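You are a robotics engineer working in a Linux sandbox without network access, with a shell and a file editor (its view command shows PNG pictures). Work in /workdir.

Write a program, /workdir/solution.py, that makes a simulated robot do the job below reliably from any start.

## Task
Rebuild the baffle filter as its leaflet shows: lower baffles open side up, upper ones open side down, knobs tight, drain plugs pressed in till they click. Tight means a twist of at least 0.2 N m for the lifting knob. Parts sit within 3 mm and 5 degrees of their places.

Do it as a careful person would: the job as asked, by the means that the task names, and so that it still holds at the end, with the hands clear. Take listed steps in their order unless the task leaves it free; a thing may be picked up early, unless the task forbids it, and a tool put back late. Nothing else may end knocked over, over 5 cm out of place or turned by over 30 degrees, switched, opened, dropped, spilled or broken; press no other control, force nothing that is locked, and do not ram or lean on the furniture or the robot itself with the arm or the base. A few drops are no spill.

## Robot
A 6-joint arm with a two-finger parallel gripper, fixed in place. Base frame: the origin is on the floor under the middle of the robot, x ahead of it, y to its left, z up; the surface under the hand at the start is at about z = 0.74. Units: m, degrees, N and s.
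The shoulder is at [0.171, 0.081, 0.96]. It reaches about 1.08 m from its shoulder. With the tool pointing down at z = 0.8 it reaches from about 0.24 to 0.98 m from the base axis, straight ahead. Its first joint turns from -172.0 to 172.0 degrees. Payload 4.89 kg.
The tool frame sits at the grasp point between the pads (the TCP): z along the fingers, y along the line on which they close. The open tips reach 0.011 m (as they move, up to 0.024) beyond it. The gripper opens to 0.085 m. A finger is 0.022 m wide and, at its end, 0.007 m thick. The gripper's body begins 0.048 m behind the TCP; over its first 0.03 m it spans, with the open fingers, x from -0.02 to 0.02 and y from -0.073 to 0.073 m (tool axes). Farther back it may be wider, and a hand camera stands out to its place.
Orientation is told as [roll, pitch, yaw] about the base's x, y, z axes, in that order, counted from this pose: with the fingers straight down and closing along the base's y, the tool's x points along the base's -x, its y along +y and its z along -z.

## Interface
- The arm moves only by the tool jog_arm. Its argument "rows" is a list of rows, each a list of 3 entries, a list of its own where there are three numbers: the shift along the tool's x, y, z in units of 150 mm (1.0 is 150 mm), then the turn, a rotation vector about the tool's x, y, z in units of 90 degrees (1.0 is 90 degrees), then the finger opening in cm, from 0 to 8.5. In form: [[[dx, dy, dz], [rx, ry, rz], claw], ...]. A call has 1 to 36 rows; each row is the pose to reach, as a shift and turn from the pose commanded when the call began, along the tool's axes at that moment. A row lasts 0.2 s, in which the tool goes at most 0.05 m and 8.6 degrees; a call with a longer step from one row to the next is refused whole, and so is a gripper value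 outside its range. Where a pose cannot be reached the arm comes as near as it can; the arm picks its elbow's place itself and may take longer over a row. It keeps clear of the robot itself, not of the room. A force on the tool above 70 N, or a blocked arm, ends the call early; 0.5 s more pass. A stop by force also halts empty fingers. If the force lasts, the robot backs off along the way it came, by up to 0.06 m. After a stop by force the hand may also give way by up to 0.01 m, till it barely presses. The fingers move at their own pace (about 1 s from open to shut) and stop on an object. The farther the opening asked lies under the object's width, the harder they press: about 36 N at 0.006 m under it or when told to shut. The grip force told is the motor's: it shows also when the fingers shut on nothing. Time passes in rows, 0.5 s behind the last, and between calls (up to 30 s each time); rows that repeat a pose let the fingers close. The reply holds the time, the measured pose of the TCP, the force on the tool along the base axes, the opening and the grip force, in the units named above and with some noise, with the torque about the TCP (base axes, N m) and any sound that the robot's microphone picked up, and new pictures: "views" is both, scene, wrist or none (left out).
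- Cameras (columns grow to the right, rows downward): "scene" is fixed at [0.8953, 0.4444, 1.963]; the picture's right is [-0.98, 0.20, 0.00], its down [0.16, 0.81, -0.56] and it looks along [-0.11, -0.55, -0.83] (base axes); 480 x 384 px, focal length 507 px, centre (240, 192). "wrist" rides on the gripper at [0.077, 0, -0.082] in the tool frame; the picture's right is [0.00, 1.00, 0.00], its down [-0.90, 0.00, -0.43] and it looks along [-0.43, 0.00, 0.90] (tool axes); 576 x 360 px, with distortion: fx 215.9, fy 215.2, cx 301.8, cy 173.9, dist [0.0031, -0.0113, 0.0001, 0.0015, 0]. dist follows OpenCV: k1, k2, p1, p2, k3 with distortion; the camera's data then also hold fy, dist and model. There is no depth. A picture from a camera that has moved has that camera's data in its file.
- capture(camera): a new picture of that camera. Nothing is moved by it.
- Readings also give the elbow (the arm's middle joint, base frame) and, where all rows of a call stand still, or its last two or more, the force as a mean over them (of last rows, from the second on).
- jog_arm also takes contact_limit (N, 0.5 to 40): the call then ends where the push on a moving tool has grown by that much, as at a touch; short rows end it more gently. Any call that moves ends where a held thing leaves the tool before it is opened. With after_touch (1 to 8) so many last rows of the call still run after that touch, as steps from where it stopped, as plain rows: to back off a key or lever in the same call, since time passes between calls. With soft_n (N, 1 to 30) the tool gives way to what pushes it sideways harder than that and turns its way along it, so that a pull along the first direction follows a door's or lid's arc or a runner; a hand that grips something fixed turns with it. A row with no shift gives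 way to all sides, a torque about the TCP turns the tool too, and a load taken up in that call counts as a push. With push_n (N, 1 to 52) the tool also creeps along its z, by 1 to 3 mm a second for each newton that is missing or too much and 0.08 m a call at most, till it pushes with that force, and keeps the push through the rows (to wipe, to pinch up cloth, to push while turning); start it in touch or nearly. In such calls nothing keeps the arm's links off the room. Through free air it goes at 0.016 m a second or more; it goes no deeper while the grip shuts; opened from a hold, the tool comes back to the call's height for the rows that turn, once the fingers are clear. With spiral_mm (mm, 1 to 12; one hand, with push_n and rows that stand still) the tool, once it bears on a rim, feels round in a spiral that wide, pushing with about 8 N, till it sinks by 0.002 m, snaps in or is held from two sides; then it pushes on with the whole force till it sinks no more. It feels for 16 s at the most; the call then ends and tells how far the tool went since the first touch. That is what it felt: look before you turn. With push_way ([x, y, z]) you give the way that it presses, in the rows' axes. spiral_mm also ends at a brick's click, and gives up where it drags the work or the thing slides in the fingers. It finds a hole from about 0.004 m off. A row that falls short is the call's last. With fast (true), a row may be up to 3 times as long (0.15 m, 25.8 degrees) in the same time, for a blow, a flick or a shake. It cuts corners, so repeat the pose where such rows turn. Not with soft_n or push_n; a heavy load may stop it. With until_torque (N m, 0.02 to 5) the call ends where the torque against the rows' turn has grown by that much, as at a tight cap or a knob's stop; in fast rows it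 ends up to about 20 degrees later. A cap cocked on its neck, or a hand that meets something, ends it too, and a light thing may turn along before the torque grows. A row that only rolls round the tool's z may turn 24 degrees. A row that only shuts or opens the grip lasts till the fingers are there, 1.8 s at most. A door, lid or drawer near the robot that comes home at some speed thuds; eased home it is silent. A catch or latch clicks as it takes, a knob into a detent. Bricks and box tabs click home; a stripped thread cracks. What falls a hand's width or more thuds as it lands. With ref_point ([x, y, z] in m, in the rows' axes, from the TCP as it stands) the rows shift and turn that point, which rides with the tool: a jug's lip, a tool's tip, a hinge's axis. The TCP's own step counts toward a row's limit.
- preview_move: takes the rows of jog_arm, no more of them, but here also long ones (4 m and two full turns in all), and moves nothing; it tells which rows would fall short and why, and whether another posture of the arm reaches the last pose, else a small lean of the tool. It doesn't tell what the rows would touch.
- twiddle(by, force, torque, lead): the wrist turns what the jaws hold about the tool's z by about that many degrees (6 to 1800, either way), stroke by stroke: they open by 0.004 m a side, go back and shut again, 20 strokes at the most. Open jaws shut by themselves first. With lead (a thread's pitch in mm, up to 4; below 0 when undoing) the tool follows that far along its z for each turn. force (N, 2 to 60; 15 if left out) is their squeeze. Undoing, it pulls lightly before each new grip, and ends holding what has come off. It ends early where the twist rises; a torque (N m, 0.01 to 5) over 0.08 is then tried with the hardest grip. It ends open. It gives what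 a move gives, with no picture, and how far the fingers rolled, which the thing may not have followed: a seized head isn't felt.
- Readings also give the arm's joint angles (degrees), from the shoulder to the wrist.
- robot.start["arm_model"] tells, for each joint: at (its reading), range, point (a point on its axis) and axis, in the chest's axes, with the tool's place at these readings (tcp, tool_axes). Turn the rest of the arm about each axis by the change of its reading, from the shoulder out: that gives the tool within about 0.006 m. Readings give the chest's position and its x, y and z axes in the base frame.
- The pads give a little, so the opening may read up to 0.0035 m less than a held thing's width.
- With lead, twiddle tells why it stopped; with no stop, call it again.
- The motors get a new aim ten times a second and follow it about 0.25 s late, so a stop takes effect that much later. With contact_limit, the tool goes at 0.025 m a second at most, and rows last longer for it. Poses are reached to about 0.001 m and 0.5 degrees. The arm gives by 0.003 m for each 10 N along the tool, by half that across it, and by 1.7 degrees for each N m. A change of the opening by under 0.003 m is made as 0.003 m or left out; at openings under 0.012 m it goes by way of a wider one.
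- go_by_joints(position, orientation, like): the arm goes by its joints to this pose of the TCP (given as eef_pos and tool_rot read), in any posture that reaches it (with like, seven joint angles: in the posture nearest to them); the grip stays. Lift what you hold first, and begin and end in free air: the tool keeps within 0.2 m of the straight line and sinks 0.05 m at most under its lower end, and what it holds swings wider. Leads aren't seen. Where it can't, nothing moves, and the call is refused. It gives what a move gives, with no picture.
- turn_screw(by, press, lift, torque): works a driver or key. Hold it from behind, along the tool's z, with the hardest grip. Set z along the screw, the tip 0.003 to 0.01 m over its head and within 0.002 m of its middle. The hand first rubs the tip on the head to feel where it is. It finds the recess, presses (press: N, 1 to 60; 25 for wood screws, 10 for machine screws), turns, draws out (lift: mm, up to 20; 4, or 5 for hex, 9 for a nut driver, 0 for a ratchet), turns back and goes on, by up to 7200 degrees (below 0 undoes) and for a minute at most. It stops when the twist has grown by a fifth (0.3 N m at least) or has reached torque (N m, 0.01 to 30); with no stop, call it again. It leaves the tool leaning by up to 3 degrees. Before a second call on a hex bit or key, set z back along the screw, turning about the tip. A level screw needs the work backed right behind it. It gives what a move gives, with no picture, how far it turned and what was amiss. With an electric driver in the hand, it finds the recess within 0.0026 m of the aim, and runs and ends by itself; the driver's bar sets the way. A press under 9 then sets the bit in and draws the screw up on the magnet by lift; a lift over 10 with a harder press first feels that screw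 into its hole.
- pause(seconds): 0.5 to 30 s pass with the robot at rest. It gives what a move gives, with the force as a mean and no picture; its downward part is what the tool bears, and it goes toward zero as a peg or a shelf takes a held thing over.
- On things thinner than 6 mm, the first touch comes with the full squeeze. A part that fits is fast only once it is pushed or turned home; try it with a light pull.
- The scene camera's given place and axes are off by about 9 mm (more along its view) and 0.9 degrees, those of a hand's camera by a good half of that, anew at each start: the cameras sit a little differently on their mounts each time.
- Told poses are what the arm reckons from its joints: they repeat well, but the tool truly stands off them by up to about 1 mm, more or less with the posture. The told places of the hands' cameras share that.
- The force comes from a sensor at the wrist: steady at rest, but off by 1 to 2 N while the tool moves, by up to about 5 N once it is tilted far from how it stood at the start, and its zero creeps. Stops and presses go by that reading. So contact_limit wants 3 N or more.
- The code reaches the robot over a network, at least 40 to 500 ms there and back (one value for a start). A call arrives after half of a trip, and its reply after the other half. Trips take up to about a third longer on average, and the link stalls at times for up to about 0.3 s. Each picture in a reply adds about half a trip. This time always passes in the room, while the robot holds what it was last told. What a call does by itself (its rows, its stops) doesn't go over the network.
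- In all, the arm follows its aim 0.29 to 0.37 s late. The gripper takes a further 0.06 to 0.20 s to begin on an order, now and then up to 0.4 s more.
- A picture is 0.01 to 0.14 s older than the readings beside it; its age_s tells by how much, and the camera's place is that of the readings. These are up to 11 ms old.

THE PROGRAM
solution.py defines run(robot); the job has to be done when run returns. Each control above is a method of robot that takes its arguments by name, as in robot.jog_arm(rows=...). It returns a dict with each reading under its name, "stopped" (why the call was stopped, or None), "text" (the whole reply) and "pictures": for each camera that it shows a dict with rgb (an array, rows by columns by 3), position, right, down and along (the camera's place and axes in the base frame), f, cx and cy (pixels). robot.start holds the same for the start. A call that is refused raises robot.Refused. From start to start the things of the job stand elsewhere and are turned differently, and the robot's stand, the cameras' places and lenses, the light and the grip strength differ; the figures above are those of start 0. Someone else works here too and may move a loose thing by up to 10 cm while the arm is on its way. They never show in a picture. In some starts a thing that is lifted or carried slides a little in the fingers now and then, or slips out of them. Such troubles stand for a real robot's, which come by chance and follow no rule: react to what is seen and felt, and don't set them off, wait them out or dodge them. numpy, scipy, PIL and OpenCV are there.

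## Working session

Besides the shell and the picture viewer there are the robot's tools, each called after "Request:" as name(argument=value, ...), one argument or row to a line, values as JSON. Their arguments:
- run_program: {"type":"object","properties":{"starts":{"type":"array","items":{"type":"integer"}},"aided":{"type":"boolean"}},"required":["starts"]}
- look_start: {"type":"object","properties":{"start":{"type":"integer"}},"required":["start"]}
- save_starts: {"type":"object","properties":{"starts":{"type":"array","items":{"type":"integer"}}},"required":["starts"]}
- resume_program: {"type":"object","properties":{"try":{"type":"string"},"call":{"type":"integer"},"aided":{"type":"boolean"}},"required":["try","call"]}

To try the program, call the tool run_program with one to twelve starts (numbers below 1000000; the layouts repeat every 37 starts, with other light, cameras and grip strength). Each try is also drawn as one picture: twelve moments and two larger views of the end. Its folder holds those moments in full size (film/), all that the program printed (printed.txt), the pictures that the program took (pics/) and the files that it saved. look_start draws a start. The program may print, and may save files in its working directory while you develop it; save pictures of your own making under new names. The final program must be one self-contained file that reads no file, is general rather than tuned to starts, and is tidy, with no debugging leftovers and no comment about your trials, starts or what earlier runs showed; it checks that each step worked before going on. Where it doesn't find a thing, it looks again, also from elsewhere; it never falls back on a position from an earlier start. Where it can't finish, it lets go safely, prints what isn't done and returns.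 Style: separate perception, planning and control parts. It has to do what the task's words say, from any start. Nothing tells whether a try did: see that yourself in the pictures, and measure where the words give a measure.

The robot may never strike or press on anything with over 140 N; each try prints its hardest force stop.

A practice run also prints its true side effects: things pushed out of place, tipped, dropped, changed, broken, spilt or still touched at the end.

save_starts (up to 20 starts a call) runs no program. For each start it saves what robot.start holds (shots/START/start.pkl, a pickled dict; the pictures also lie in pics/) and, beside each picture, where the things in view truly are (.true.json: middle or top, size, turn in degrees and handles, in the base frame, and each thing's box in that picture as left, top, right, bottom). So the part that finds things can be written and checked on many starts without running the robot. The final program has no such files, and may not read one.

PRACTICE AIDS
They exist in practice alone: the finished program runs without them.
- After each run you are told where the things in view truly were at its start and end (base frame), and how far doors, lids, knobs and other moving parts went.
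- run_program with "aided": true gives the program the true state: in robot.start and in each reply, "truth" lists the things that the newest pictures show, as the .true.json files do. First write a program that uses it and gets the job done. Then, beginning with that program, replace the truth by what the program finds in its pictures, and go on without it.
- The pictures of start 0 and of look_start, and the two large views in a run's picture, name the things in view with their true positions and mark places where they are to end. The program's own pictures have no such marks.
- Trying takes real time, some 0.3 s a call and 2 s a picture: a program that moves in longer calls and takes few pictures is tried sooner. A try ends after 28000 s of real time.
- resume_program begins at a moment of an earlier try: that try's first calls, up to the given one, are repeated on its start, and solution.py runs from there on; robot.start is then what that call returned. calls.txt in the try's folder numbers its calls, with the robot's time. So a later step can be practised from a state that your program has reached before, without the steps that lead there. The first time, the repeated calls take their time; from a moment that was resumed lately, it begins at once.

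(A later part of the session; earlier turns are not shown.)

```bash
cd /workdir; cat src/t_job*
```

```text
# =====================================================================================
# Job
# =====================================================================================

class Setback(Exception):
    """A step did not work and may be tried again."""


class Blocked(Setback):
    """A part does not go into its seat."""


class NoWay(Setback):
    """The arm cannot get from where it is to where it should go."""


class Stuck(Exception):
    """The job cannot go on."""


# Stretches of the bench (x range, y range) that the hand's camera takes in at one look.
USUAL_PLACES = [((-0.22, 0.27), (0.18, 0.48)), ((0.03, 0.2), (-0.18, 0.18)),
                ((-0.25, 0.25), (-0.42, -0.15)), ((-0.3, 0.33), (-0.6, -0.38))]
OTHER_PLACES = [((0.1, 0.35), (-0.55, -0.22)), ((-0.42, -0.15), (-0.58, -0.2)), ((-0.42, -0.15), (-0.2, 0.2)),
                ((-0.42, -0.15), (0.2, 0.58)), ((-0.2, 0.15), (0.4, 0.6)), ((0.1, 0.35), (0.22, 0.58)),
                ((-0.2, 0.08), (-0.24, 0.24))]


class Scout:
    """Takes the hand about the bench and keeps the stock up to date from what its camera sees."""

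    def __init__(self, robot):
        self.robot, self.arm = robot, Arm(robot)
        self.camera, self.kinematics = WristCamera(robot.start), Kinematics(robot.start)
        self.stock = None
        self.eyes = defaultdict(list)

    def space(self, margin=1):
        return Space(self.kinematics, self.stock.terrain(), margin)

    def view(self):
        return self.camera.view(self.arm.reading)

    def travel(self, goal, opening=None, load=(), space=None, picture=False):
        width = self.arm.width if opening is None else max(opening, self.arm.width)
        legs = (space or self.space()).route(self.arm.aim, goal, width, load)
        if legs is None:
            self.arm.lift(0.03)
            inward = unit((self.stock.frame.position - self.arm.aim[:3, 3]) * (1, 1, 0)) if self.stock else UP
            self.arm.feel([shift(*inward * 0.04) @ self.arm.aim], 10)
            raise NoWay("there is no free way")
        self.arm.travel(legs, opening, picture)

    def go(self, goal, opening=None, load=(), space=None):
        """Travel to a pose and give the view from there."""
        self.travel(goal, opening, load, space, picture=True)
        return self.view()

    def look_at(self, points, space=None, **wishes):
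        """A view of the points, or None if the camera cannot get to see them."""
        space = space or self.space()
        goal = space.viewpoint(points, self.camera.lens, self.arm.aim, **wishes)
        return None if goal is None else self.go(goal, FULLY_OPEN, space=space)

    def look_over(self, place):
        """A view of a stretch of the bench, each time from another side."""
        view = self.look_at(carry(self.stock.bench, level_grid(*place)), tried=self.eyes[place])
        if view is not None:
            self.eyes[place].append(view.eye)
        return view

    def find_bench(self):
        picture = self.robot.start["pictures"]["scene"]
        for _ in range(3):
            bench = find_bench([View(picture, told_camera(picture))], shift(0.55, 0, TABLE_HEIGHT + MAT_THICKNESS),
                               (0.7, 1.1), range(0, 180, 3))
            if bench is not None:
                return bench
            self.arm.travel([np.stack([self.arm.aim, raised(self.arm.aim, 0.05) @ shift(x=0.08)])])
            picture = self.robot.capture(camera="scene")["pictures"]["scene"]
        raise Stuck("the mat is not in sight")

    def find_frame(self, bench):
        """Look at the frame from several sides, which also shows how the camera sits. Gives its pose and the views."""
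        space, views, sightings = Space(self.kinematics, Terrain(bench, [])), [], []
        over_frame = bench @ shift(x=-0.065)
        for count, side in enumerate((None, 90, 0, -90, -45, 45, 0, 90, 0, -90)):
            outline = carry(over_frame, level_grid((-0.11, 0.11), (-0.17, 0.17)))
            view = self.view() if side is None else self.look_at(outline, space, yaws=[heading(bench) + side])
            sighting = None if view is None else find_frame(view, bench)
            if sighting is not None:
                views, sightings = [*views[-3:], view], [*sightings[-3:], sighting]
                over_frame = sighting @ spin("z", 90)
            if len(views) >= 3 and count % 3 == 0:
                frame = self.camera.calibrate(views, sightings)
                if frame is not None:
                    return frame, views
        raise Stuck("the frame is not found")

    def survey(self):
        bench = self.find_bench()
        frame, frame_views = self.find_frame(bench)
        self.stock = Stock(bench, frame)
        views = [view for view in map(self.look_over, USUAL_PLACES[::-1]) if view is not None]
        closer = find_bench(frame_views + views, bench, (0.3, 0.56), np.arange(-4, 4.1, 0.5))
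        self.stock.bench = bench if closer is None else closer
        for view in sorted(views, key=lambda view: abs(carry(inverse(bench), view.eye)[1])):
            self.stock.update(view)

    def search(self, seat, near):
        """Look about, nearest places first, till a part for the seat turns up that was not known."""
        self.stock.doubt(seat.kind)
        known = self.stock.suited(seat)
        x, y, _ = carry(inverse(self.stock.bench), near)
        around = ((x - 0.13, min(x + 0.13, BACK_WALL)), (max(y - 0.13, RIGHT_WALL), y + 0.13))
        places = sorted(USUAL_PLACES + OTHER_PLACES, key=lambda place: np.linalg.norm(np.mean(place, 1) - (x, y)))
        for place in [around, *places]:
            with suppress(NoWay, Interrupted):
                view = self.look_over(place)
                if view is not None:
                    self.stock.update(view)
            if any(part not in known for part in self.stock.suited(seat)):
                return

    def inspect(self, seat, near, tried=()):
        """Look whether a part lies in the seat, or astray near a point. Gives the camera's place."""
        stock, (x, y, _) = self.stock, carry(inverse(self.stock.bench), near)
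        view = self.look_at(carry(stock.bench, level_grid((x - 0.11, x + 0.11), (y - 0.11, y + 0.11))), tried=tried)
        if view is None:
            return near
        if not stock.track_frame(view) and in_sight(view, stock.frame) > 0.25:
            self.refind_frame()
        if stock.track_frame(view) and stock.shows_filled([view], seat):
            stock.filled.append(seat)
        else:
            count = stock.count(seat.kind)
            stock.update(view)
            if stock.count(seat.kind) <= count:
                stock.find_stray(seat.kind, view, near)
        return view.eye

    def retrieve(self, seat, near):
        """Find a part that was lost near a point: there from several sides, then on the frame, then anywhere."""
        count, eyes = self.stock.count(seat.kind), []
        for place in (near, near, self.stock.frame.position, near):
            eyes.append(self.inspect(seat, place, eyes))
            if self.stock.count(seat.kind) > count:
                return
        self.search(seat, near)

    def refind_frame(self, held=(), load=()):
        """Rise above the mat and look for the frame, which may have been moved."""
        space = self.space()
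        for x, y in ((-0.15, 0), (-0.15, 0.1), (-0.15, -0.1), (-0.03, 0)):
            above = space.upright_at(carry(self.stock.bench, (x, y, 0.24)), self.arm.aim)
            self.arm.lift(max(above[2, 3] - self.arm.aim[2, 3], 0))
            view = self.go(above, load=load)
            if self.stock.refind_frame(view, [Thing(part.shape, view.hand.pose @ part.pose) for part in held]):
                return


class Fitter:
    """Picks parts up and brings them to their seats."""

    TRIES = 14

    def __init__(self, scout):
        self.scout, self.arm, self.stock = scout, scout.arm, scout.stock
        self.failures, self.last_seen, self.vain_pulls = [], {}, 0
        self.counted = 0    # how many parts of the kind in work were known before the move
        self.held = self.grasp = None    # the part in the jaws, posed in the tool's axes, and how it was taken

    @property
    def load(self):
        return [carry(self.held.pose, self.held.shape.points[::5])]

    def plan(self, parts, seat):
        return next_move(self.scout.kinematics, self.stock, self.arm.aim, self.failures, parts, seat)

    def choose(self, seat):
        """The next move for a seat, with a stray part first; if no known part allows one, look for more."""
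        strays = [part for part in self.stock.loose if part is self.stock.stray and part.kind is seat.kind]
        move = self.plan(strays, seat) or self.plan(self.stock.suited(seat), seat)
        if move is None:
            self.scout.search(seat, self.last_seen.get(seat.kind, self.stock.frame.position))
            move = self.plan(self.stock.suited(seat), seat)
        if move is None:
            raise Setback(f"no {seat.kind.name} is found that the hand can take")
        self.counted = min(self.stock.count(seat.kind), seat.kind.count)
        return move

    def approach(self, move, seat):
        """Come up to the part and measure it from near by. Gives the move as it then has to be."""
        part = move.part
        for _ in range(4):
            self.last_seen[part.kind], self.grasp = part.position, move.grasp
            self.stock.update(self.scout.go(move.grasp.tool @ shift(z=-LOOK_BACK), move.grasp.opening), part)
            if part in self.stock.loose and not self.stock.well_measured(part):
                view = self.scout.look_at(carry(part.pose, part.shape.points[::20]), tried=[part.views[0].eye])
                if view is not None:
                    self.stock.update(view, part)
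            if part not in self.stock.loose or part not in (*self.stock.suited(seat), self.stock.stray):
                self.failures.append(move.grasp.tool)
                raise Setback(f"the {part.kind.name} is not as it was seen")
            move = self.plan([part], seat)
            if move is None:
                raise Setback(f"the {part.kind.name} cannot be taken")
            behind = move.grasp.tool @ shift(z=-LOOK_BACK)
            if distance(behind, self.arm.aim) < 0.03 and turn_between(behind, self.arm.aim) < 20:
                return move
        self.scout.go(behind, move.grasp.opening)
        return move

    def pick(self, move):
        arm, grasp = self.arm, move.grasp
        behind = grasp.tool @ shift(z=-LOOK_BACK)
        move.part.views = ()    # the fingers may shift it
        if grasp.opening != arm.opening or distance(behind, arm.aim) > 4 * MM:
            arm.follow(arm.line([behind], 0.02, grasp.opening))
        if arm.feel([grasp.tool @ shift(z=-LOOK_BACK / 2), grasp.tool], 5):
            if distance(arm.tool, grasp.tool) > 3 * MM:
                self.failures.append(grasp.tool)
                arm.follow(arm.line([behind], 0.02))
                raise Setback(f"the fingers met something beside the {move.part.kind.name}")
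            arm.lift(0.5 * MM)
        short = (inverse(arm.tool) @ grasp.tool)[:3, 3] * (1, 0, 1)
        arm.grip(0)
        if not self.grips(grasp):
            self.failures.append(grasp.tool)
            arm.grip(min(release_opening(arm.width), grasp.opening))
            arm.follow(arm.line([behind], 0.02))
            raise Setback(f"the jaws missed the {move.part.kind.name}")
        self.stock.loose.remove(move.part)
        self.held, self.grasp = replace(move.part, pose=shift(*short) @ grasp.held), grasp
        if self.stock.may_be_caught(move.part) and not self.lift_out():
            self.let_go()
            self.failures.append(grasp.tool)
            self.vain_pulls += 1
            raise (Setback if self.vain_pulls < 4 else Stuck)(f"the {move.part.kind.name} is stuck where it lies")

    def grips(self, grasp):
        fitting = max(grasp.width - 3.8 * MM, EMPTY) < self.arm.width < grasp.width + 2.5 * MM
        return fitting and self.arm.reading["grip_force"] > 5

    def bring(self, goal):
        """Carry the part to a tool pose and see how it sits in the jaws there. Gives the view, or None if it isn't seen."""
        view = self.scout.go(goal, load=self.load)
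        pose, support = measure_held(view, self.held.kind, self.held.pose)
        if not self.grips(self.grasp) or support < 0.33:
            return None
        self.held.pose = pose
        return view

    def lift_out(self):
        """Lift the part a little with a light pull. Tells whether it came; if it is held fast the hand goes back."""
        start = self.arm.aim
        fast = self.arm.feel([raised(start, 15 * MM)], 8) and self.grips(self.grasp)
        if fast:
            self.arm.feel([start], 12)
        return not fast

    def let_go(self):
        """Open the jaws and draw back. Gives the part where it was left and the view of it."""
        part, self.held = replace(self.held, pose=self.arm.tool @ self.held.pose, views=()), None
        self.last_seen[part.kind] = part.position
        return part, self.draw_back(release_opening(max(self.grasp.width, self.arm.width)))

    def draw_back(self, opening):
        """Open the jaws, wider if something stays caught between them, and back away. Gives the view from there."""
        arm = self.arm
        for opening in opening + np.array([0, 6, 12]) * MM:
            arm.grip(opening)
            if arm.reading["grip_force"] < 0.7:
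                break
            arm.feel([raised(arm.aim, 3 * MM)], 8)
        away = [arm.aim @ shift(z=-12 * MM), arm.aim @ shift(z=-LOOK_BACK)]
        if arm.follow(arm.line(away[:1], 6 * MM) + [(pose, opening) for pose in paced(np.stack(away), 0.03, 6)], True):
            arm.hold_still()
        arm.true_up()
        return self.scout.view()

    def set_down(self, move):
        """Put the part on a free spot and measure it there."""
        kind, place = self.held.kind, move.tool @ move.grasp.held
        self.bring(raised(move.tool, 25 * MM))
        goal = tool_for(place[None], self.held.pose, kind, move.tool)
        goal = goal if self.scout.kinematics.posture(goal, slack=1).reachable else move.tool
        self.arm.feel([raised(goal, 12 * MM), raised(goal, -4 * MM)], 4)
        part, view = self.let_go()
        self.stock.loose.append(part)
        self.stock.update(view, part)

    def line_up(self, seat, tool):
        """Hold the part over its seat and measure both. Gives the tool pose that brings it to rest there."""
        for _ in range(3):
            view = self.bring(raised(tool, seat.hover))
            if view is None:
                raise Setback(f"the {seat.kind.name} is not in the jaws as it was")
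            found = self.stock.track_frame(view, [Thing(self.held.shape, view.hand.pose @ self.held.pose)])
            if not found:
                self.scout.refind_frame([self.held], self.load)
            tool = tool_for(raised(self.stock.frame.pose @ seat.poses, seat.rest), self.held.pose, seat.kind, tool)
            released = tool if seat.kind.round else raised(tool, seat.drop + 3.5 * MM)
            if not self.scout.space(margin=0).fits(released[None], [self.grasp.width])[0]:
                raise Setback(f"the {seat.kind.name} cannot be seated as it is held")
            if found:
                return tool
        raise Setback("the frame cannot be measured")

    def lower(self, seat, tool, force):
        """Lower the part till it rests or the fingers have no more room. Tells whether it is in its seat by then."""
        arm, lowest = self.arm, -2.5 * MM
        if seat.drop:
            lowest = min(lowest + self.scout.space().shortfall(raised(tool, lowest)[None], self.grasp.width)[0], seat.drop)
        self.last_seen[seat.kind] = carry(tool, self.held.position)
        touched = arm.feel([raised(tool, seat.hover - 8 * MM), raised(tool, lowest)], force)
        if not self.grips(self.grasp):
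            raise Setback(f"the {seat.kind.name} has left the jaws")
        if seat.kind.round:
            on_rim = arm.tool[2, 3] - tool[2, 3] > seat.play
            arm.press(9, **({"spiral_mm": 5} if on_rim else {}))
        is_in = arm.tool[2, 3] - tool[2, 3] < max(lowest + 2.5 * MM, seat.play)
        if is_in and touched and not seat.kind.round:
            arm.lift(0.6 * MM)
        return is_in

    def insert(self, seat, tool):
        """Lower the part into its seat; after a miss, more firmly and a little to either side."""
        for force, aside in ((5, 0), (9, 0), (9, 0.6 * MM), (9, -0.6 * MM)):
            tool = self.line_up(seat, tool)
            beside = shift(*self.stock.frame.pose[:3, :2].sum(1) * aside) @ tool
            if self.lower(seat, beside, force) or not self.lift_out():
                return
        raise Blocked(f"the {seat.kind.name} does not go in")

    def confirm(self, shows, view, seat):
        """Whether a test of the seat holds, if not in this view then together with one from elsewhere."""
        if shows([view], seat):
            return True
        outline = carry(self.stock.frame.pose @ seat.poses[0], seat.kind.shape.points[::20])
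        other = self.scout.look_at(outline, tried=[view.eye])
        return other is not None and self.stock.track_frame(other) and shows([other, view], seat)

    def place(self, move):
        """Put the part in the jaws into its seat and see that it stays there."""
        seat = move.seat
        self.insert(seat, move.tool)
        part, view = self.let_go()
        self.stock.track_frame(view, [part])
        if not self.confirm(self.stock.shows_filled, view, seat):
            raise Setback(f"the {seat.kind.name} is not seen in its seat")
        self.stock.filled.append(seat)

    def come_over(self, seat, height, opening, roll):
        """Travel to just above the pose, fingers down, that has the fingertips this high over the seat. Gives that pose."""
        middle = carry(self.stock.frame.pose @ seat.poses[0], (0, 0, height + tip_depth(opening)))
        tools = make_pose(middle) @ spin("z", range(0, 360, 5)) @ FINGERS_DOWN
        postures = self.scout.kinematics.posture(tools)
        tool = tools[np.argmin(np.abs(postures.roll - roll) + 1000 * ~postures.reachable)]
        self.scout.travel(raised(tool, 25 * MM), opening)
        return tool

    def screw_on(self, seat):
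        """Run the knob that stands on its stud down, stroke by stroke, and tighten it. Tells whether it got tight."""
        arm, width = self.arm, KNOB.shape.size[0]
        loose, tight = release_opening(width), False
        if not arm.feel([self.come_over(seat, seat.rest - BITE[KNOB], loose, -165)], 5):
            for _ in range(14):
                stopped = arm.wind(165, width - 4.4 * MM, advance=THREAD_PITCH, until_torque=0.15)
                tight = bool(stopped) and arm.width > width - 3 * MM and self.tighten(loose)
                if tight:
                    break
                arm.wind(-165, loose)
        view = self.draw_back(loose)
        self.stock.track_frame(view)
        return tight and self.confirm(self.stock.shows_seated, view, seat)

    def tighten(self, loose):
        """Turn the knob on in small steps with a fresh, hard grip. Tells whether its twist rose to tight."""
        arm, twists = self.arm, [0]
        arm.grip(loose)
        if arm.roll > 60:
            arm.wind(60, loose)
        free = np.mean([arm.twist(0) for _ in range(2)])
        arm.grip(0)
        while arm.roll < 165 and np.mean(twists[-2:]) < TIGHT and (len(twists) < 8 or np.mean(twists[-4:]) > 0.06):
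            twists.append(arm.twist(3) - free)
        return np.mean(twists[-2:]) >= TIGHT

    def press_home(self, seat):
        """Press the plug that stands in its socket with shut fingers. Tells whether it clicked down into its place."""
        arm = self.arm
        tool = self.come_over(seat, PLUG_TOP, 0, arm.roll)
        for force in (42, 50, 50):
            if not arm.feel([raised(tool, -4 * MM)], 4):
                break
            arm.bear_down(tool, force)
            clicked, height = "heard" in arm.reading, arm.tool[2, 3] - tool[2, 3]
            arm.follow(arm.line([raised(tool, 15 * MM)], 6 * MM))
            if abs(height) < (3 * MM if clicked else 1.5 * MM):
                return True
        return False

    def make_fast(self, seat):
        """Tighten a knob or press a plug home."""
        if seat.kind.round and not (self.screw_on(seat) if seat.kind is KNOB else self.press_home(seat)):
            self.stock.filled.pop()
            raise Setback(f"the {seat.kind.name} does not get fast")

    def free_hand(self):
        """Rise, and put down whatever is still in the jaws."""
        arm = self.arm
        if self.held is not None and not self.lift_out():
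            self.let_go()
        arm.lift(0.02)
        if self.held is not None and arm.grip(0) < EMPTY:
            stop, back = carry(arm.tool, self.held.position), self.last_seen[self.held.kind]
            self.last_seen[self.held.kind] = stop + (back - stop) * min(0.08 / np.linalg.norm(back - stop), 1)
            self.held = None
        if self.held is not None:
            grasp = self.grasp._replace(tool=arm.aim, held=self.held.pose)
            move = Planner(self.scout.kinematics, self.stock, arm.aim).put_away(self.held, grasp)
            if move is None:
                raise Stuck(f"there is no room to put the {self.held.kind.name} down")
            self.set_down(move)

    def regroup(self, seat, setback):
        """After a setback: empty the hand, and find out where a part that is missed has got to."""
        if isinstance(setback, NoWay) and self.grasp is not None:
            self.failures.append(self.grasp.tool)
        self.free_hand()
        if self.stock.count(seat.kind) < self.counted:
            self.scout.retrieve(seat, self.last_seen[seat.kind])
        elif isinstance(setback, Blocked):
            self.scout.inspect(seat, (self.stock.frame.pose @ seat.poses[0])[:3, 3])
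        self.counted = 0

    def fill(self, seat):
        """Go on, through setbacks, till a part sits fast in this seat."""
        setback = None
        for _ in range(self.TRIES):
            try:
                if setback is not None:
                    self.regroup(seat, setback)
                setback = None
                if not self.stock.holds(seat):
                    move = self.approach(self.choose(seat), seat)
                    self.pick(move)
                    self.set_down(move) if move.seat is None else self.place(move)
                if self.stock.holds(seat):
                    self.counted = min(self.stock.count(seat.kind), seat.kind.count)
                    return self.make_fast(seat)
            except (Setback, Interrupted) as error:
                setback = error
                print(f"{seat.name}: {setback}")
        raise Stuck(setback or "it took too many moves")

    def review(self):
        """Stand back and look the filter over. Gives the knobs' and plugs' seats that are no longer seen filled."""
        self.arm.lift(0.04)
        view = self.scout.look_at(carry(self.stock.frame.pose, FRAME.points[::20]))
        if view is None or not self.stock.track_frame(view):
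            raise Setback("the filter cannot be looked over")
        return [seat for seat in SEATS if seat.kind.round and not self.confirm(self.stock.shows_seated, view, seat)]


def run(robot):
    scout, fitter, to_do = Scout(robot), None, list(SEATS)
    try:
        scout.survey()
        fitter = Fitter(scout)
        while to_do:
            fitter.fill(to_do[0])
            to_do.pop(0)
        to_do = fitter.review()
    except (Stuck, Setback, Interrupted, robot.Refused) as trouble:
        print(f"Stopped: {trouble}.")
        if fitter is not None:
            with suppress(Stuck, Setback, Interrupted, robot.Refused):
                fitter.free_hand()
        scout.arm.lift(0.08)
    print(f"Not done: {', '.join(seat.name for seat in to_do)}." if to_do else "The filter is rebuilt.")
```

```bash
cd /workdir; cat src/a_geometry* src/c_bench*
```

```text
"""Rebuilds the baffle filter: lower baffles, upper baffles, keeper bars, knobs, plugs.

The file has five parts:
  Geometry    rigid poses and the shapes of the parts, the bench and the hand
  Perception  finding the bench, the frame and the parts by fitting their edges to pictures
  Planning    reach, clearance, grasps, places to set a part down and ways between them
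  Control     the calls to the robot
  Job         the steps of the leaflet, each checked before the next

Lengths are in metres and angles in degrees; shapes are drawn in millimetres.
A pose is a 4 x 4 matrix in the base frame unless its name says otherwise.
"""
from collections import Counter, defaultdict, namedtuple
from contextlib import suppress
from copy import copy
from dataclasses import dataclass, replace
from functools import cached_property, lru_cache, partial
from itertools import product

import cv2
import numpy as np
from scipy.optimize import linprog
from scipy.spatial import ConvexHull
from scipy.spatial.transform import Rotation

# =====================================================================================
# Geometry
# =====================================================================================

MM = 0.001
UP = np.array([0.0, 0.0, 1.0])
FINGERS_DOWN = np.diag([-1.0, 1.0, -1.0, 1.0])


def make_pose(position=(0, 0, 0), axes=np.eye(3)):
    """A pose, or a stack of poses, from positions and axes."""
    position, axes = np.asarray(position, float), np.asarray(axes, float)
    pose = np.zeros(np.broadcast_shapes(position.shape[:-1], axes.shape[:-2]) + (4, 4))
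    pose[..., :3, :3], pose[..., :3, 3], pose[..., 3, 3] = axes, position, 1
    return pose


def shift(x=0.0, y=0.0, z=0.0):
    return make_pose(np.stack(np.broadcast_arrays(x, y, z), -1))


def spin(axis, degrees):
    vector = np.multiply.outer(degrees, np.eye(3)["xyz".index(axis)])
    return make_pose(axes=Rotation.from_rotvec(vector, degrees=True).as_matrix())


def inverse(pose):
    return np.linalg.inv(pose)


def carry(pose, points):
    """Points given in a pose's own axes, told in the axes that the pose is given in."""
    return np.asarray(points) @ pose[:3, :3].T + pose[:3, 3]


def unit(vectors):
    return vectors / np.maximum(np.linalg.norm(vectors, axis=-1, keepdims=True), 1e-12)


def dot(a, b):
    return (a * b).sum(-1)


def angle_between(a, b):
    return np.degrees(np.arccos(np.clip(dot(unit(a), unit(b)), -1, 1)))


def distance(a, b):
    return np.linalg.norm(a[..., :3, 3] - b[..., :3, 3], axis=-1)


def turn_between(a, b):
    cosine = (np.einsum("...ij,...ij", a[..., :3, :3], b[..., :3, :3]) - 1) / 2
    return np.degrees(np.arccos(np.clip(cosine, -1, 1)))


def heading(pose):
    """The direction of a pose's x axis about the vertical."""
    return np.degrees(np.arctan2(pose[1, 0], pose[0, 0]))


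def tool_pose(reading):
    axes = Rotation.from_euler("xyz", reading["tool_rot"], degrees=True).as_matrix()
    return make_pose(reading["eef_pos"], axes) @ FINGERS_DOWN


def nudged(pose, step):
    """The pose shifted by step[:3] and turned about its origin by step[3:] (radians)."""
    return make_pose(pose[:3, 3] + step[:3], Rotation.from_rotvec(step[3:]).as_matrix() @ pose[:3, :3])


def raised(pose, height):
    return shift(z=height) @ pose


def step_between(start, goal):
    """The step that nudges one pose into another."""
    turn = Rotation.from_matrix(goal[:3, :3] @ start[:3, :3].T).as_rotvec()
    return np.r_[goal[:3, 3] - start[:3, 3], turn]


def aligning(a, b):
    """The least rotation that brings direction a onto direction b."""
    return Rotation.from_rotvec(unit(np.cross(a, b)) * angle_between(a, b), degrees=True).as_matrix()


def level_grid(xs, ys):
    """Points that span a level rectangle."""
    return np.array([(x, y, 0) for x in np.linspace(*xs, 11) for y in np.linspace(*ys, 11)])


def box(x0, x1, y0, y1, z0, z1):
    return np.array(list(product((x0, x1), (y0, y1), (z0, z1))), float)


def turned(profile, x=0.0, y=0.0, sides=20):
    """Corners of a body turned about an upright axis, from its (radius, height) profile."""
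    angles = np.arange(sides) * 2 * np.pi / sides
    return np.array([(x + r * np.cos(a), y + r * np.sin(a), z) for r, z in profile for a in angles])


def with_twins(solids):
    """The solids and their copies, half a turn about z."""
    return [np.array(solid, float) * sign for solid in solids for sign in ((1, 1, 1), (-1, -1, 1))]


class Shape:
    """A union of convex solids, with sample points along the edges that a camera can see.

    Holes are drawn as solids too; they show their rim and hide nothing.
    """

    def __init__(self, solids, holes=(), spacing=1.5):
        pieces = [self._sample(np.asarray(corners) * MM, spacing * MM) for corners in (*solids, *holes)]
        bodies = pieces[:len(solids)]
        self.corners = [np.asarray(corners) * MM for corners in solids]
        self.outlines = [np.vstack([corners, edges[:, 0]]) for corners, (_, edges) in zip(self.corners, bodies)]
        self.planes = np.vstack([planes for planes, _ in bodies]).astype(np.float32)
        self.first_planes = np.cumsum([0] + [len(planes) for planes, _ in bodies[:-1]])
        edges = [edges[~self._flush(edges)] for _, edges in bodies]
        for _, rim in pieces[len(solids):]:
            edges.append(rim[(np.abs(rim[:, 2:, 2]) > 0.99).any(1)])
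        self.points, self.tangents, self.normals_a, self.normals_b = np.vstack(edges).transpose(1, 0, 2)
        self.creased = dot(self.normals_a, self.normals_b) < 0.85
        self.size = np.ptp(np.vstack(self.corners), axis=0)

    @staticmethod
    def _sample(corners, spacing):
        """The faces of a convex solid, and (point, tangent, normal, normal) along its edges."""
        hull = ConvexHull(corners)
        face = (hull.equations[:, :3] @ hull.equations[:, :3].T > 0.9995).argmax(1)
        samples = []
        for i, neighbours in enumerate(hull.neighbors):
            for opposite, j in enumerate(neighbours):
                if j > i and face[i] != face[j]:
                    a, b = corners[np.delete(hull.simplices[i], opposite)]
                    count = max(1, round((np.linalg.norm(b - a) / spacing) ** 0.7))
                    rest = (unit(b - a), hull.equations[i, :3], hull.equations[j, :3])
                    samples += [(a + (b - a) * (k + 0.5) / count, *rest) for k in range(count)]
        return hull.equations[np.unique(face)], np.array(samples)

    def _flush(self, edges):
        """Which edge samples lie where two solids run smoothly into each other."""
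        points, _, a, b = edges.transpose(1, 0, 2)
        flush = np.zeros(len(points), bool)
        for normal, other in ((a, b), (b, a)):
            outward = unit(other - normal * dot(normal, other)[:, None]) * 0.2 * MM
            above = points + normal * 0.05 * MM
            flush |= self.contains(above - outward) & ~self.contains(above + outward)
        return flush

    def apart(self, a, b):
        """How far the shape's points lie from themselves in two poses, at the most."""
        return np.linalg.norm(carry(a, self.points) - carry(b, self.points), axis=1).max()

    def contains(self, points):
        heights = points @ self.planes[:, :3].T + self.planes[:, 3]
        return (np.maximum.reduceat(heights, self.first_planes, axis=1) < 0).any(1)

    def hides(self, points, eye):
        """Which points this shape hides from the eye; both are in the shape's own axes."""
        normals, offsets = self.planes[:, :3].T, self.planes[:, 3] + 0.03 * MM
        near = (points + unit(eye - points) * 0.3 * MM).astype(np.float32) @ normals + offsets
        fall = near - (eye.astype(np.float32) @ normals + offsets)
        crossing = near / np.where(np.abs(fall) < 1e-9, 1e-9, fall)
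        enters = np.maximum.reduceat(np.where(fall > -1e-9, crossing, 0), self.first_planes, axis=1)
        leaves = np.minimum.reduceat(np.where(fall > -1e-9, 1, crossing), self.first_planes, axis=1)
        return (np.maximum(enters, 0) < np.minimum(leaves, 1)).any(1)

    def visible(self, eye):
        """Indices of the edge samples that show as outlines or creases from the eye."""
        a, b = (dot(eye - self.points, normals) > 0 for normals in (self.normals_a, self.normals_b))
        index = np.flatnonzero((a != b) | (self.creased & a))
        return index[~self.hides(self.points[index], eye)]


def frame_shape():
    """The frame: x along it, y across it, z up from its underside."""
    solids = [
        [(x, y, z) for x in (-164, 164) for y, z in ((86, 0), (102, 0), (102, 28), (88, 28), (86, 24))],
        box(-130.6, 130.6, 66, 86, 0, 6),
        [(x, y, z) for y in (-86, 86) for x, z in ((130.6, 0), (135, 0), (135, 22), (132.6, 22), (130.6, 16.5))],
        box(160.6, 164, -86, 86, 0, 22),
        box(135, 160.6, -86, 86, 0, 3),
        turned([(9.15, 3), (9.15, 22)], x=147.4),
        turned([(2.95, 28), (2.95, 50)], y=94, sides=10),
    ]
    for x in (-110, 110):
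        solids.append(turned([(2.9, 28), (2.9, 40), (1.9, 42)], x, 94, sides=10))
    for x in range(-92, 93, 46):
        post, tab = ((7.15, 6), (7.15, 20), (5.15, 26)), ((2.7, 26), (1.3, 32))
        for start, profile in ((72, post), (79, tab)):
            solids.append([(x + side * w, y, z) for side in (-1, 1) for y in (start, 86) for w, z in profile])
    return Shape(with_twins(solids), with_twins([turned([(5.45, 19), (5.45, 22)], x=147.4)]), spacing=2.5)


FRAME = frame_shape()

# The bench: x toward the leaflet, y to the left, z up from the middle of the mat's top.
MAT_SIZE = np.array([359, 878]) * MM
MAT_THICKNESS = 10 * MM
TABLE_HEIGHT = 0.74
TABLE_FRONT, BACK_WALL, RIGHT_WALL, TABLE_LEFT = -0.44, 0.374, -0.62, 0.60
TABLE_MIDDLE = np.array([TABLE_FRONT + BACK_WALL, RIGHT_WALL + TABLE_LEFT]) / 2
TABLE_SIZE = np.array([BACK_WALL - TABLE_FRONT, TABLE_LEFT - RIGHT_WALL])
MAT = Shape([box(-179.5, 179.5, -439, 439, -10, 0)])
HOLDERS = Shape([turned([(2.5, 0), (2.5, 9)], 148.5, y, sides=8) for y in (-226, -276)]
                + [turned([(7.5, 0), (7.5, 12)], 148.5, y, sides=12) for y in (-336, -386)])
LEAFLET_FOOT, LEAFLET_SIDE, LEAFLET_SLOPE = 0.192, 0.213, 1.83
LEAFLET = Shape([[(x, y, z) for y in (-215, 215) for x, z in ((192, -10), (335, 260), (374, 260), (374, -10))]], spacing=9)

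Kind = namedtuple("Kind", "name count colour round shape")

# Each part has its origin where it is held, and z up as it finally sits; a baffle opens toward z.
BAFFLE = Kind("baffle", 11, "pale", False, Shape(
    with_twins([box(-85, 85, 13.7, 15, -7, 7), box(-85, 85, 3.25, 13.7, -7, -5.7)])
    + [box(-77, 77, -3.25, 3.25, -7, -5.7)]))
BAR = Kind("keeper bar", 2, "dull", False, Shape(
    [box(-128, 128, -14.8, 14.8, -5.4, 5.4)],
    [turned([(3.65, 2), (3.65, 5.4)], x, 7.7, sides=16) for x in (-110, 0, 110)]))
KNOB = Kind("knob", 2, "dark", True, Shape(
    [turned([(11, -8.5), (13.7, -6), (13.7, 6), (11, 9)]), turned([(6.3, -18), (6.3, -8.5)])],
    [turned([(3.4, -18), (3.4, -15)], sides=16)]))
PLUG = Kind("drain plug", 2, "red", True, Shape(
    [turned([(7.9, -6.1), (7.9, 6.1)]), turned([(2.9, -15.2), (4.2, -13), (4.2, -6.1)])]))
MAY_GLARE = (BAR, KNOB)    # these look pale where they mirror a lamp


@dataclass(eq=False)
class Thing:
    """Something with a shape at a pose. A loose part also keeps the views that it was measured in."""
    shape: Shape
    pose: np.ndarray
    kind: Kind = None
    views: tuple = ()

    @property
    def position(self):
        return self.pose[:3, 3]

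    def hides(self, points, eye):
        into = inverse(self.pose)
        return self.shape.hides(carry(into, points), carry(into, eye))


FULLY_OPEN = 85 * MM


def tip_depth(opening):
    """How far the fingertips stand out beyond the TCP at this opening."""
    return np.sqrt(0.0575 ** 2 - (opening / 2 - 0.0057) ** 2) - 0.033


def finger_solids(opening):
    """Pads and linkages of both fingers in the tool's axes (mm)."""
    face, tip = opening / 2 / MM, tip_depth(opening) / MM
    swing = np.arcsin(0.037 / 0.0575) - np.arcsin((opening / 2 - 0.0057) / 0.0575)
    knuckle = np.array([30.6 + 31.5 * np.cos(swing), -87.3 + 31.5 * np.sin(swing)])

    def slab(half_width, outline):
        return [(x, y, z) for x in (-half_width, half_width) for y, z in outline]

    return with_twins([
        box(-11, 11, face, face + 7.5, tip - 37.5, tip),
        slab(11, [(face + 7.5, tip - 16), (face + 13, tip - 22), (face + 15, tip - 40), (face, tip - 40)]),
        slab(14, [(face + 2, tip - 39), (face + 28, tip - 45), (knuckle[0] + 8, knuckle[1] + 3),
                  (knuckle[0] + 6, knuckle[1] - 8), (25, -90)]),
        slab(19.5, [(face + 1, tip - 43), (face + 12, tip - 39), (20, -80), (7, -76)]),
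    ])


PALM = [turned([(34, -62), (41, -92), (41, -185)], sides=16)]
KNUCKLES = [box(-20, 20, -22, 22, -90, -48)]
HAND_CAMERA = [box(56, 108, -24, 24, -118, -68), box(35, 70, -10, 10, -128, -95)]
HAND_BLOCK = [box(-66, -35, -20, 20, -132, -84)]


@lru_cache(maxsize=None)
def hand_shape(opening_mm):
    return Shape(finger_solids(opening_mm * MM) + PALM, spacing=6)


LEVEL = np.eye(3)


def level_prior(pose, height=0.05):
    """The prior for something that lies flat at a known height, anywhere near."""
    return Prior(pose, LEVEL, (50, 50, height), (0.01, 0.01, 10))


def mean_support(views, shape, pose, blockers=()):
    support = np.concatenate([edge_support(view, shape, pose, blockers)[1] for view in views])
    return support.mean() if len(support) >= 12 else 0.0


def best_of(fits):
    """The best of some (score, pose) pairs."""
    return max(fits, key=lambda fit: fit[0])


def twin_nearest(pose, like):
    return pose if pose[:3, 0] @ like[:3, 0] > 0 else pose @ spin("z", 180)


def find_bench(views, near, half_size, yaws):
    """The bench's pose from the blue mat, or None; its x points away from the robot."""
    maps = [TopView(view, near, half_size, 6 * MM) for view in views]
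    blue = np.clip(sum(top.draw(-top.view.warmth) * top.seen for top in maps), -1, 1)
    scores, best_yaws = maps[0].search(blue, [(MAT_SIZE, 1), (MAT_SIZE + 0.07, -1)], yaws)
    if scores.max() < 0.5:
        return None
    bench = maps[0].best_pose(scores, best_yaws)
    bench = fit_pose(MAT, views, level_prior(bench), (10, 6, 4, 2.5, 1.5))
    return bench if bench[:3, 0] @ bench[:3, 3] > 0 else bench @ spin("z", 180)


def find_frame(view, bench, shape=FRAME, like=None, blockers=()):
    """The frame's pose from its grey ring, or None.

    `like` is its earlier pose. At the first sighting there is none, and the pose takes up the camera's error.
    """
    top = TopView(view, bench @ shift(z=14 * MM), (0.36, 0.42), 3 * MM)
    layers = [((0.250, 0.125), -0.3), ((0.328, 0.204), 1), ((0.362, 0.238), -0.7)]
    scores, yaws = top.search((top.draw(view.grey) - 0.4) * top.seen, layers, range(0, 180, 3))
    rough = top.best_pose(scores, yaws) @ shift(z=-14 * MM)
    rough = rough if like is None else twin_nearest(rough, like)
    fits = []
    for nearer in (-0.05, -0.025, 0, 0.025, 0.05) if like is None else (0,):
        pose = shift(*(view.eye - rough[:3, 3]) * nearer) @ rough
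        pose = slide(view, shape, pose, 18 * MM, 2 * MM, (-3, -1.5, 0, 1.5, 3), blockers)
        prior = Prior(pose, LEVEL, (50, 50, 10), (1, 1, 10)) if like is None else level_prior(pose)
        pose = fit_pose(shape, [view], prior, (4, 3, 2, 1.5), blockers)
        fits.append((mean_support([view], shape, pose, blockers), pose))
    support, pose = best_of(fits)
    return pose if support > 0.48 else None


class WristCamera:
    """Turns replies into views, and measures how the camera really sits on the hand and tints its pictures."""

    def __init__(self, start):
        self.told_mount = inverse(tool_pose(start)) @ told_camera(start["pictures"]["wrist"])
        self.mount, self.casts, self.calibrated = self.told_mount, (-1, 1), False
        self.lens = View(start["pictures"]["wrist"], self.told_mount, Thing(hand_shape(FULLY_OPEN / MM), np.eye(4)))

    def view(self, reply):
        picture = reply["pictures"]["wrist"]
        tool = make_pose(reply["eef_pos"], (told_camera(picture) @ inverse(self.told_mount))[:3, :3])
        hand = Thing(hand_shape(round(reply["gripper_width"] / MM)), tool)
        view = View(picture, tool @ self.mount, hand, self.casts)
        view.hand_margin = 2 if self.calibrated else 20
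        return view

    def calibrate(self, views, sightings):
        """Fit the mount and the frame's pose to views of the frame; sightings are its poses view by view."""
        first = sightings[0]
        twins = [twin_nearest(pose, first) for pose in sightings]
        frame = shift(first[0, 3], first[1, 3], TABLE_HEIGHT + MAT_THICKNESS) @ spin("z", heading(first))
        priors = (level_prior(frame, height=0.3), Prior(self.told_mount, LEVEL, (8, 8, 8), (0.7, 0.7, 0.7)))
        information = np.zeros((12, 12))
        information[:6, :6], information[6:, 6:] = map(prior_information, priors)
        found = [match_edges(view, FRAME, pose, 1.5) for view, pose in zip(views, twins)]
        alone = [mean_support([view], FRAME, pose) for view, pose in zip(views, twins)]
        for reach in (60, 20, 6, 2.5, 1.5, 1.5):
            if reach < 3:
                found = [match_edges(view, FRAME, frame, reach) for view in views]
            for _ in range(2):
                normal = information.copy()
                pull = information @ np.r_[step_between(frame, priors[0].pose), step_between(self.mount, self.told_mount)]
                for view, matches in zip(views, found):
                    points, misses, slopes = edge_misses(view, matches, frame)
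                    tool_axes = view.hand.pose[:3, :3]
                    rows = np.c_[slopes, np.cross(points - frame[:3, 3], slopes),
                                 -slopes @ tool_axes, -np.cross(points - view.eye, slopes) @ tool_axes]
                    weighted = rows.T * robust_weights(matches, misses, reach)
                    normal, pull = normal + weighted @ rows, pull - weighted @ misses
                step = np.linalg.solve(normal, pull)
                frame, self.mount = nudged(frame, step[:6]), nudged(self.mount, step[6:])
                for view in views:
                    view.move_camera(view.hand.pose @ self.mount)
        self.calibrated = all(mean_support([view], FRAME, frame) > best - 0.07 for view, best in zip(views, alone))
        if not self.calibrated:
            return None
        self.casts = np.median([view.cast_on(Thing(FRAME, frame)) for view in views]) + (-0.04, 0.16)
        return frame
```

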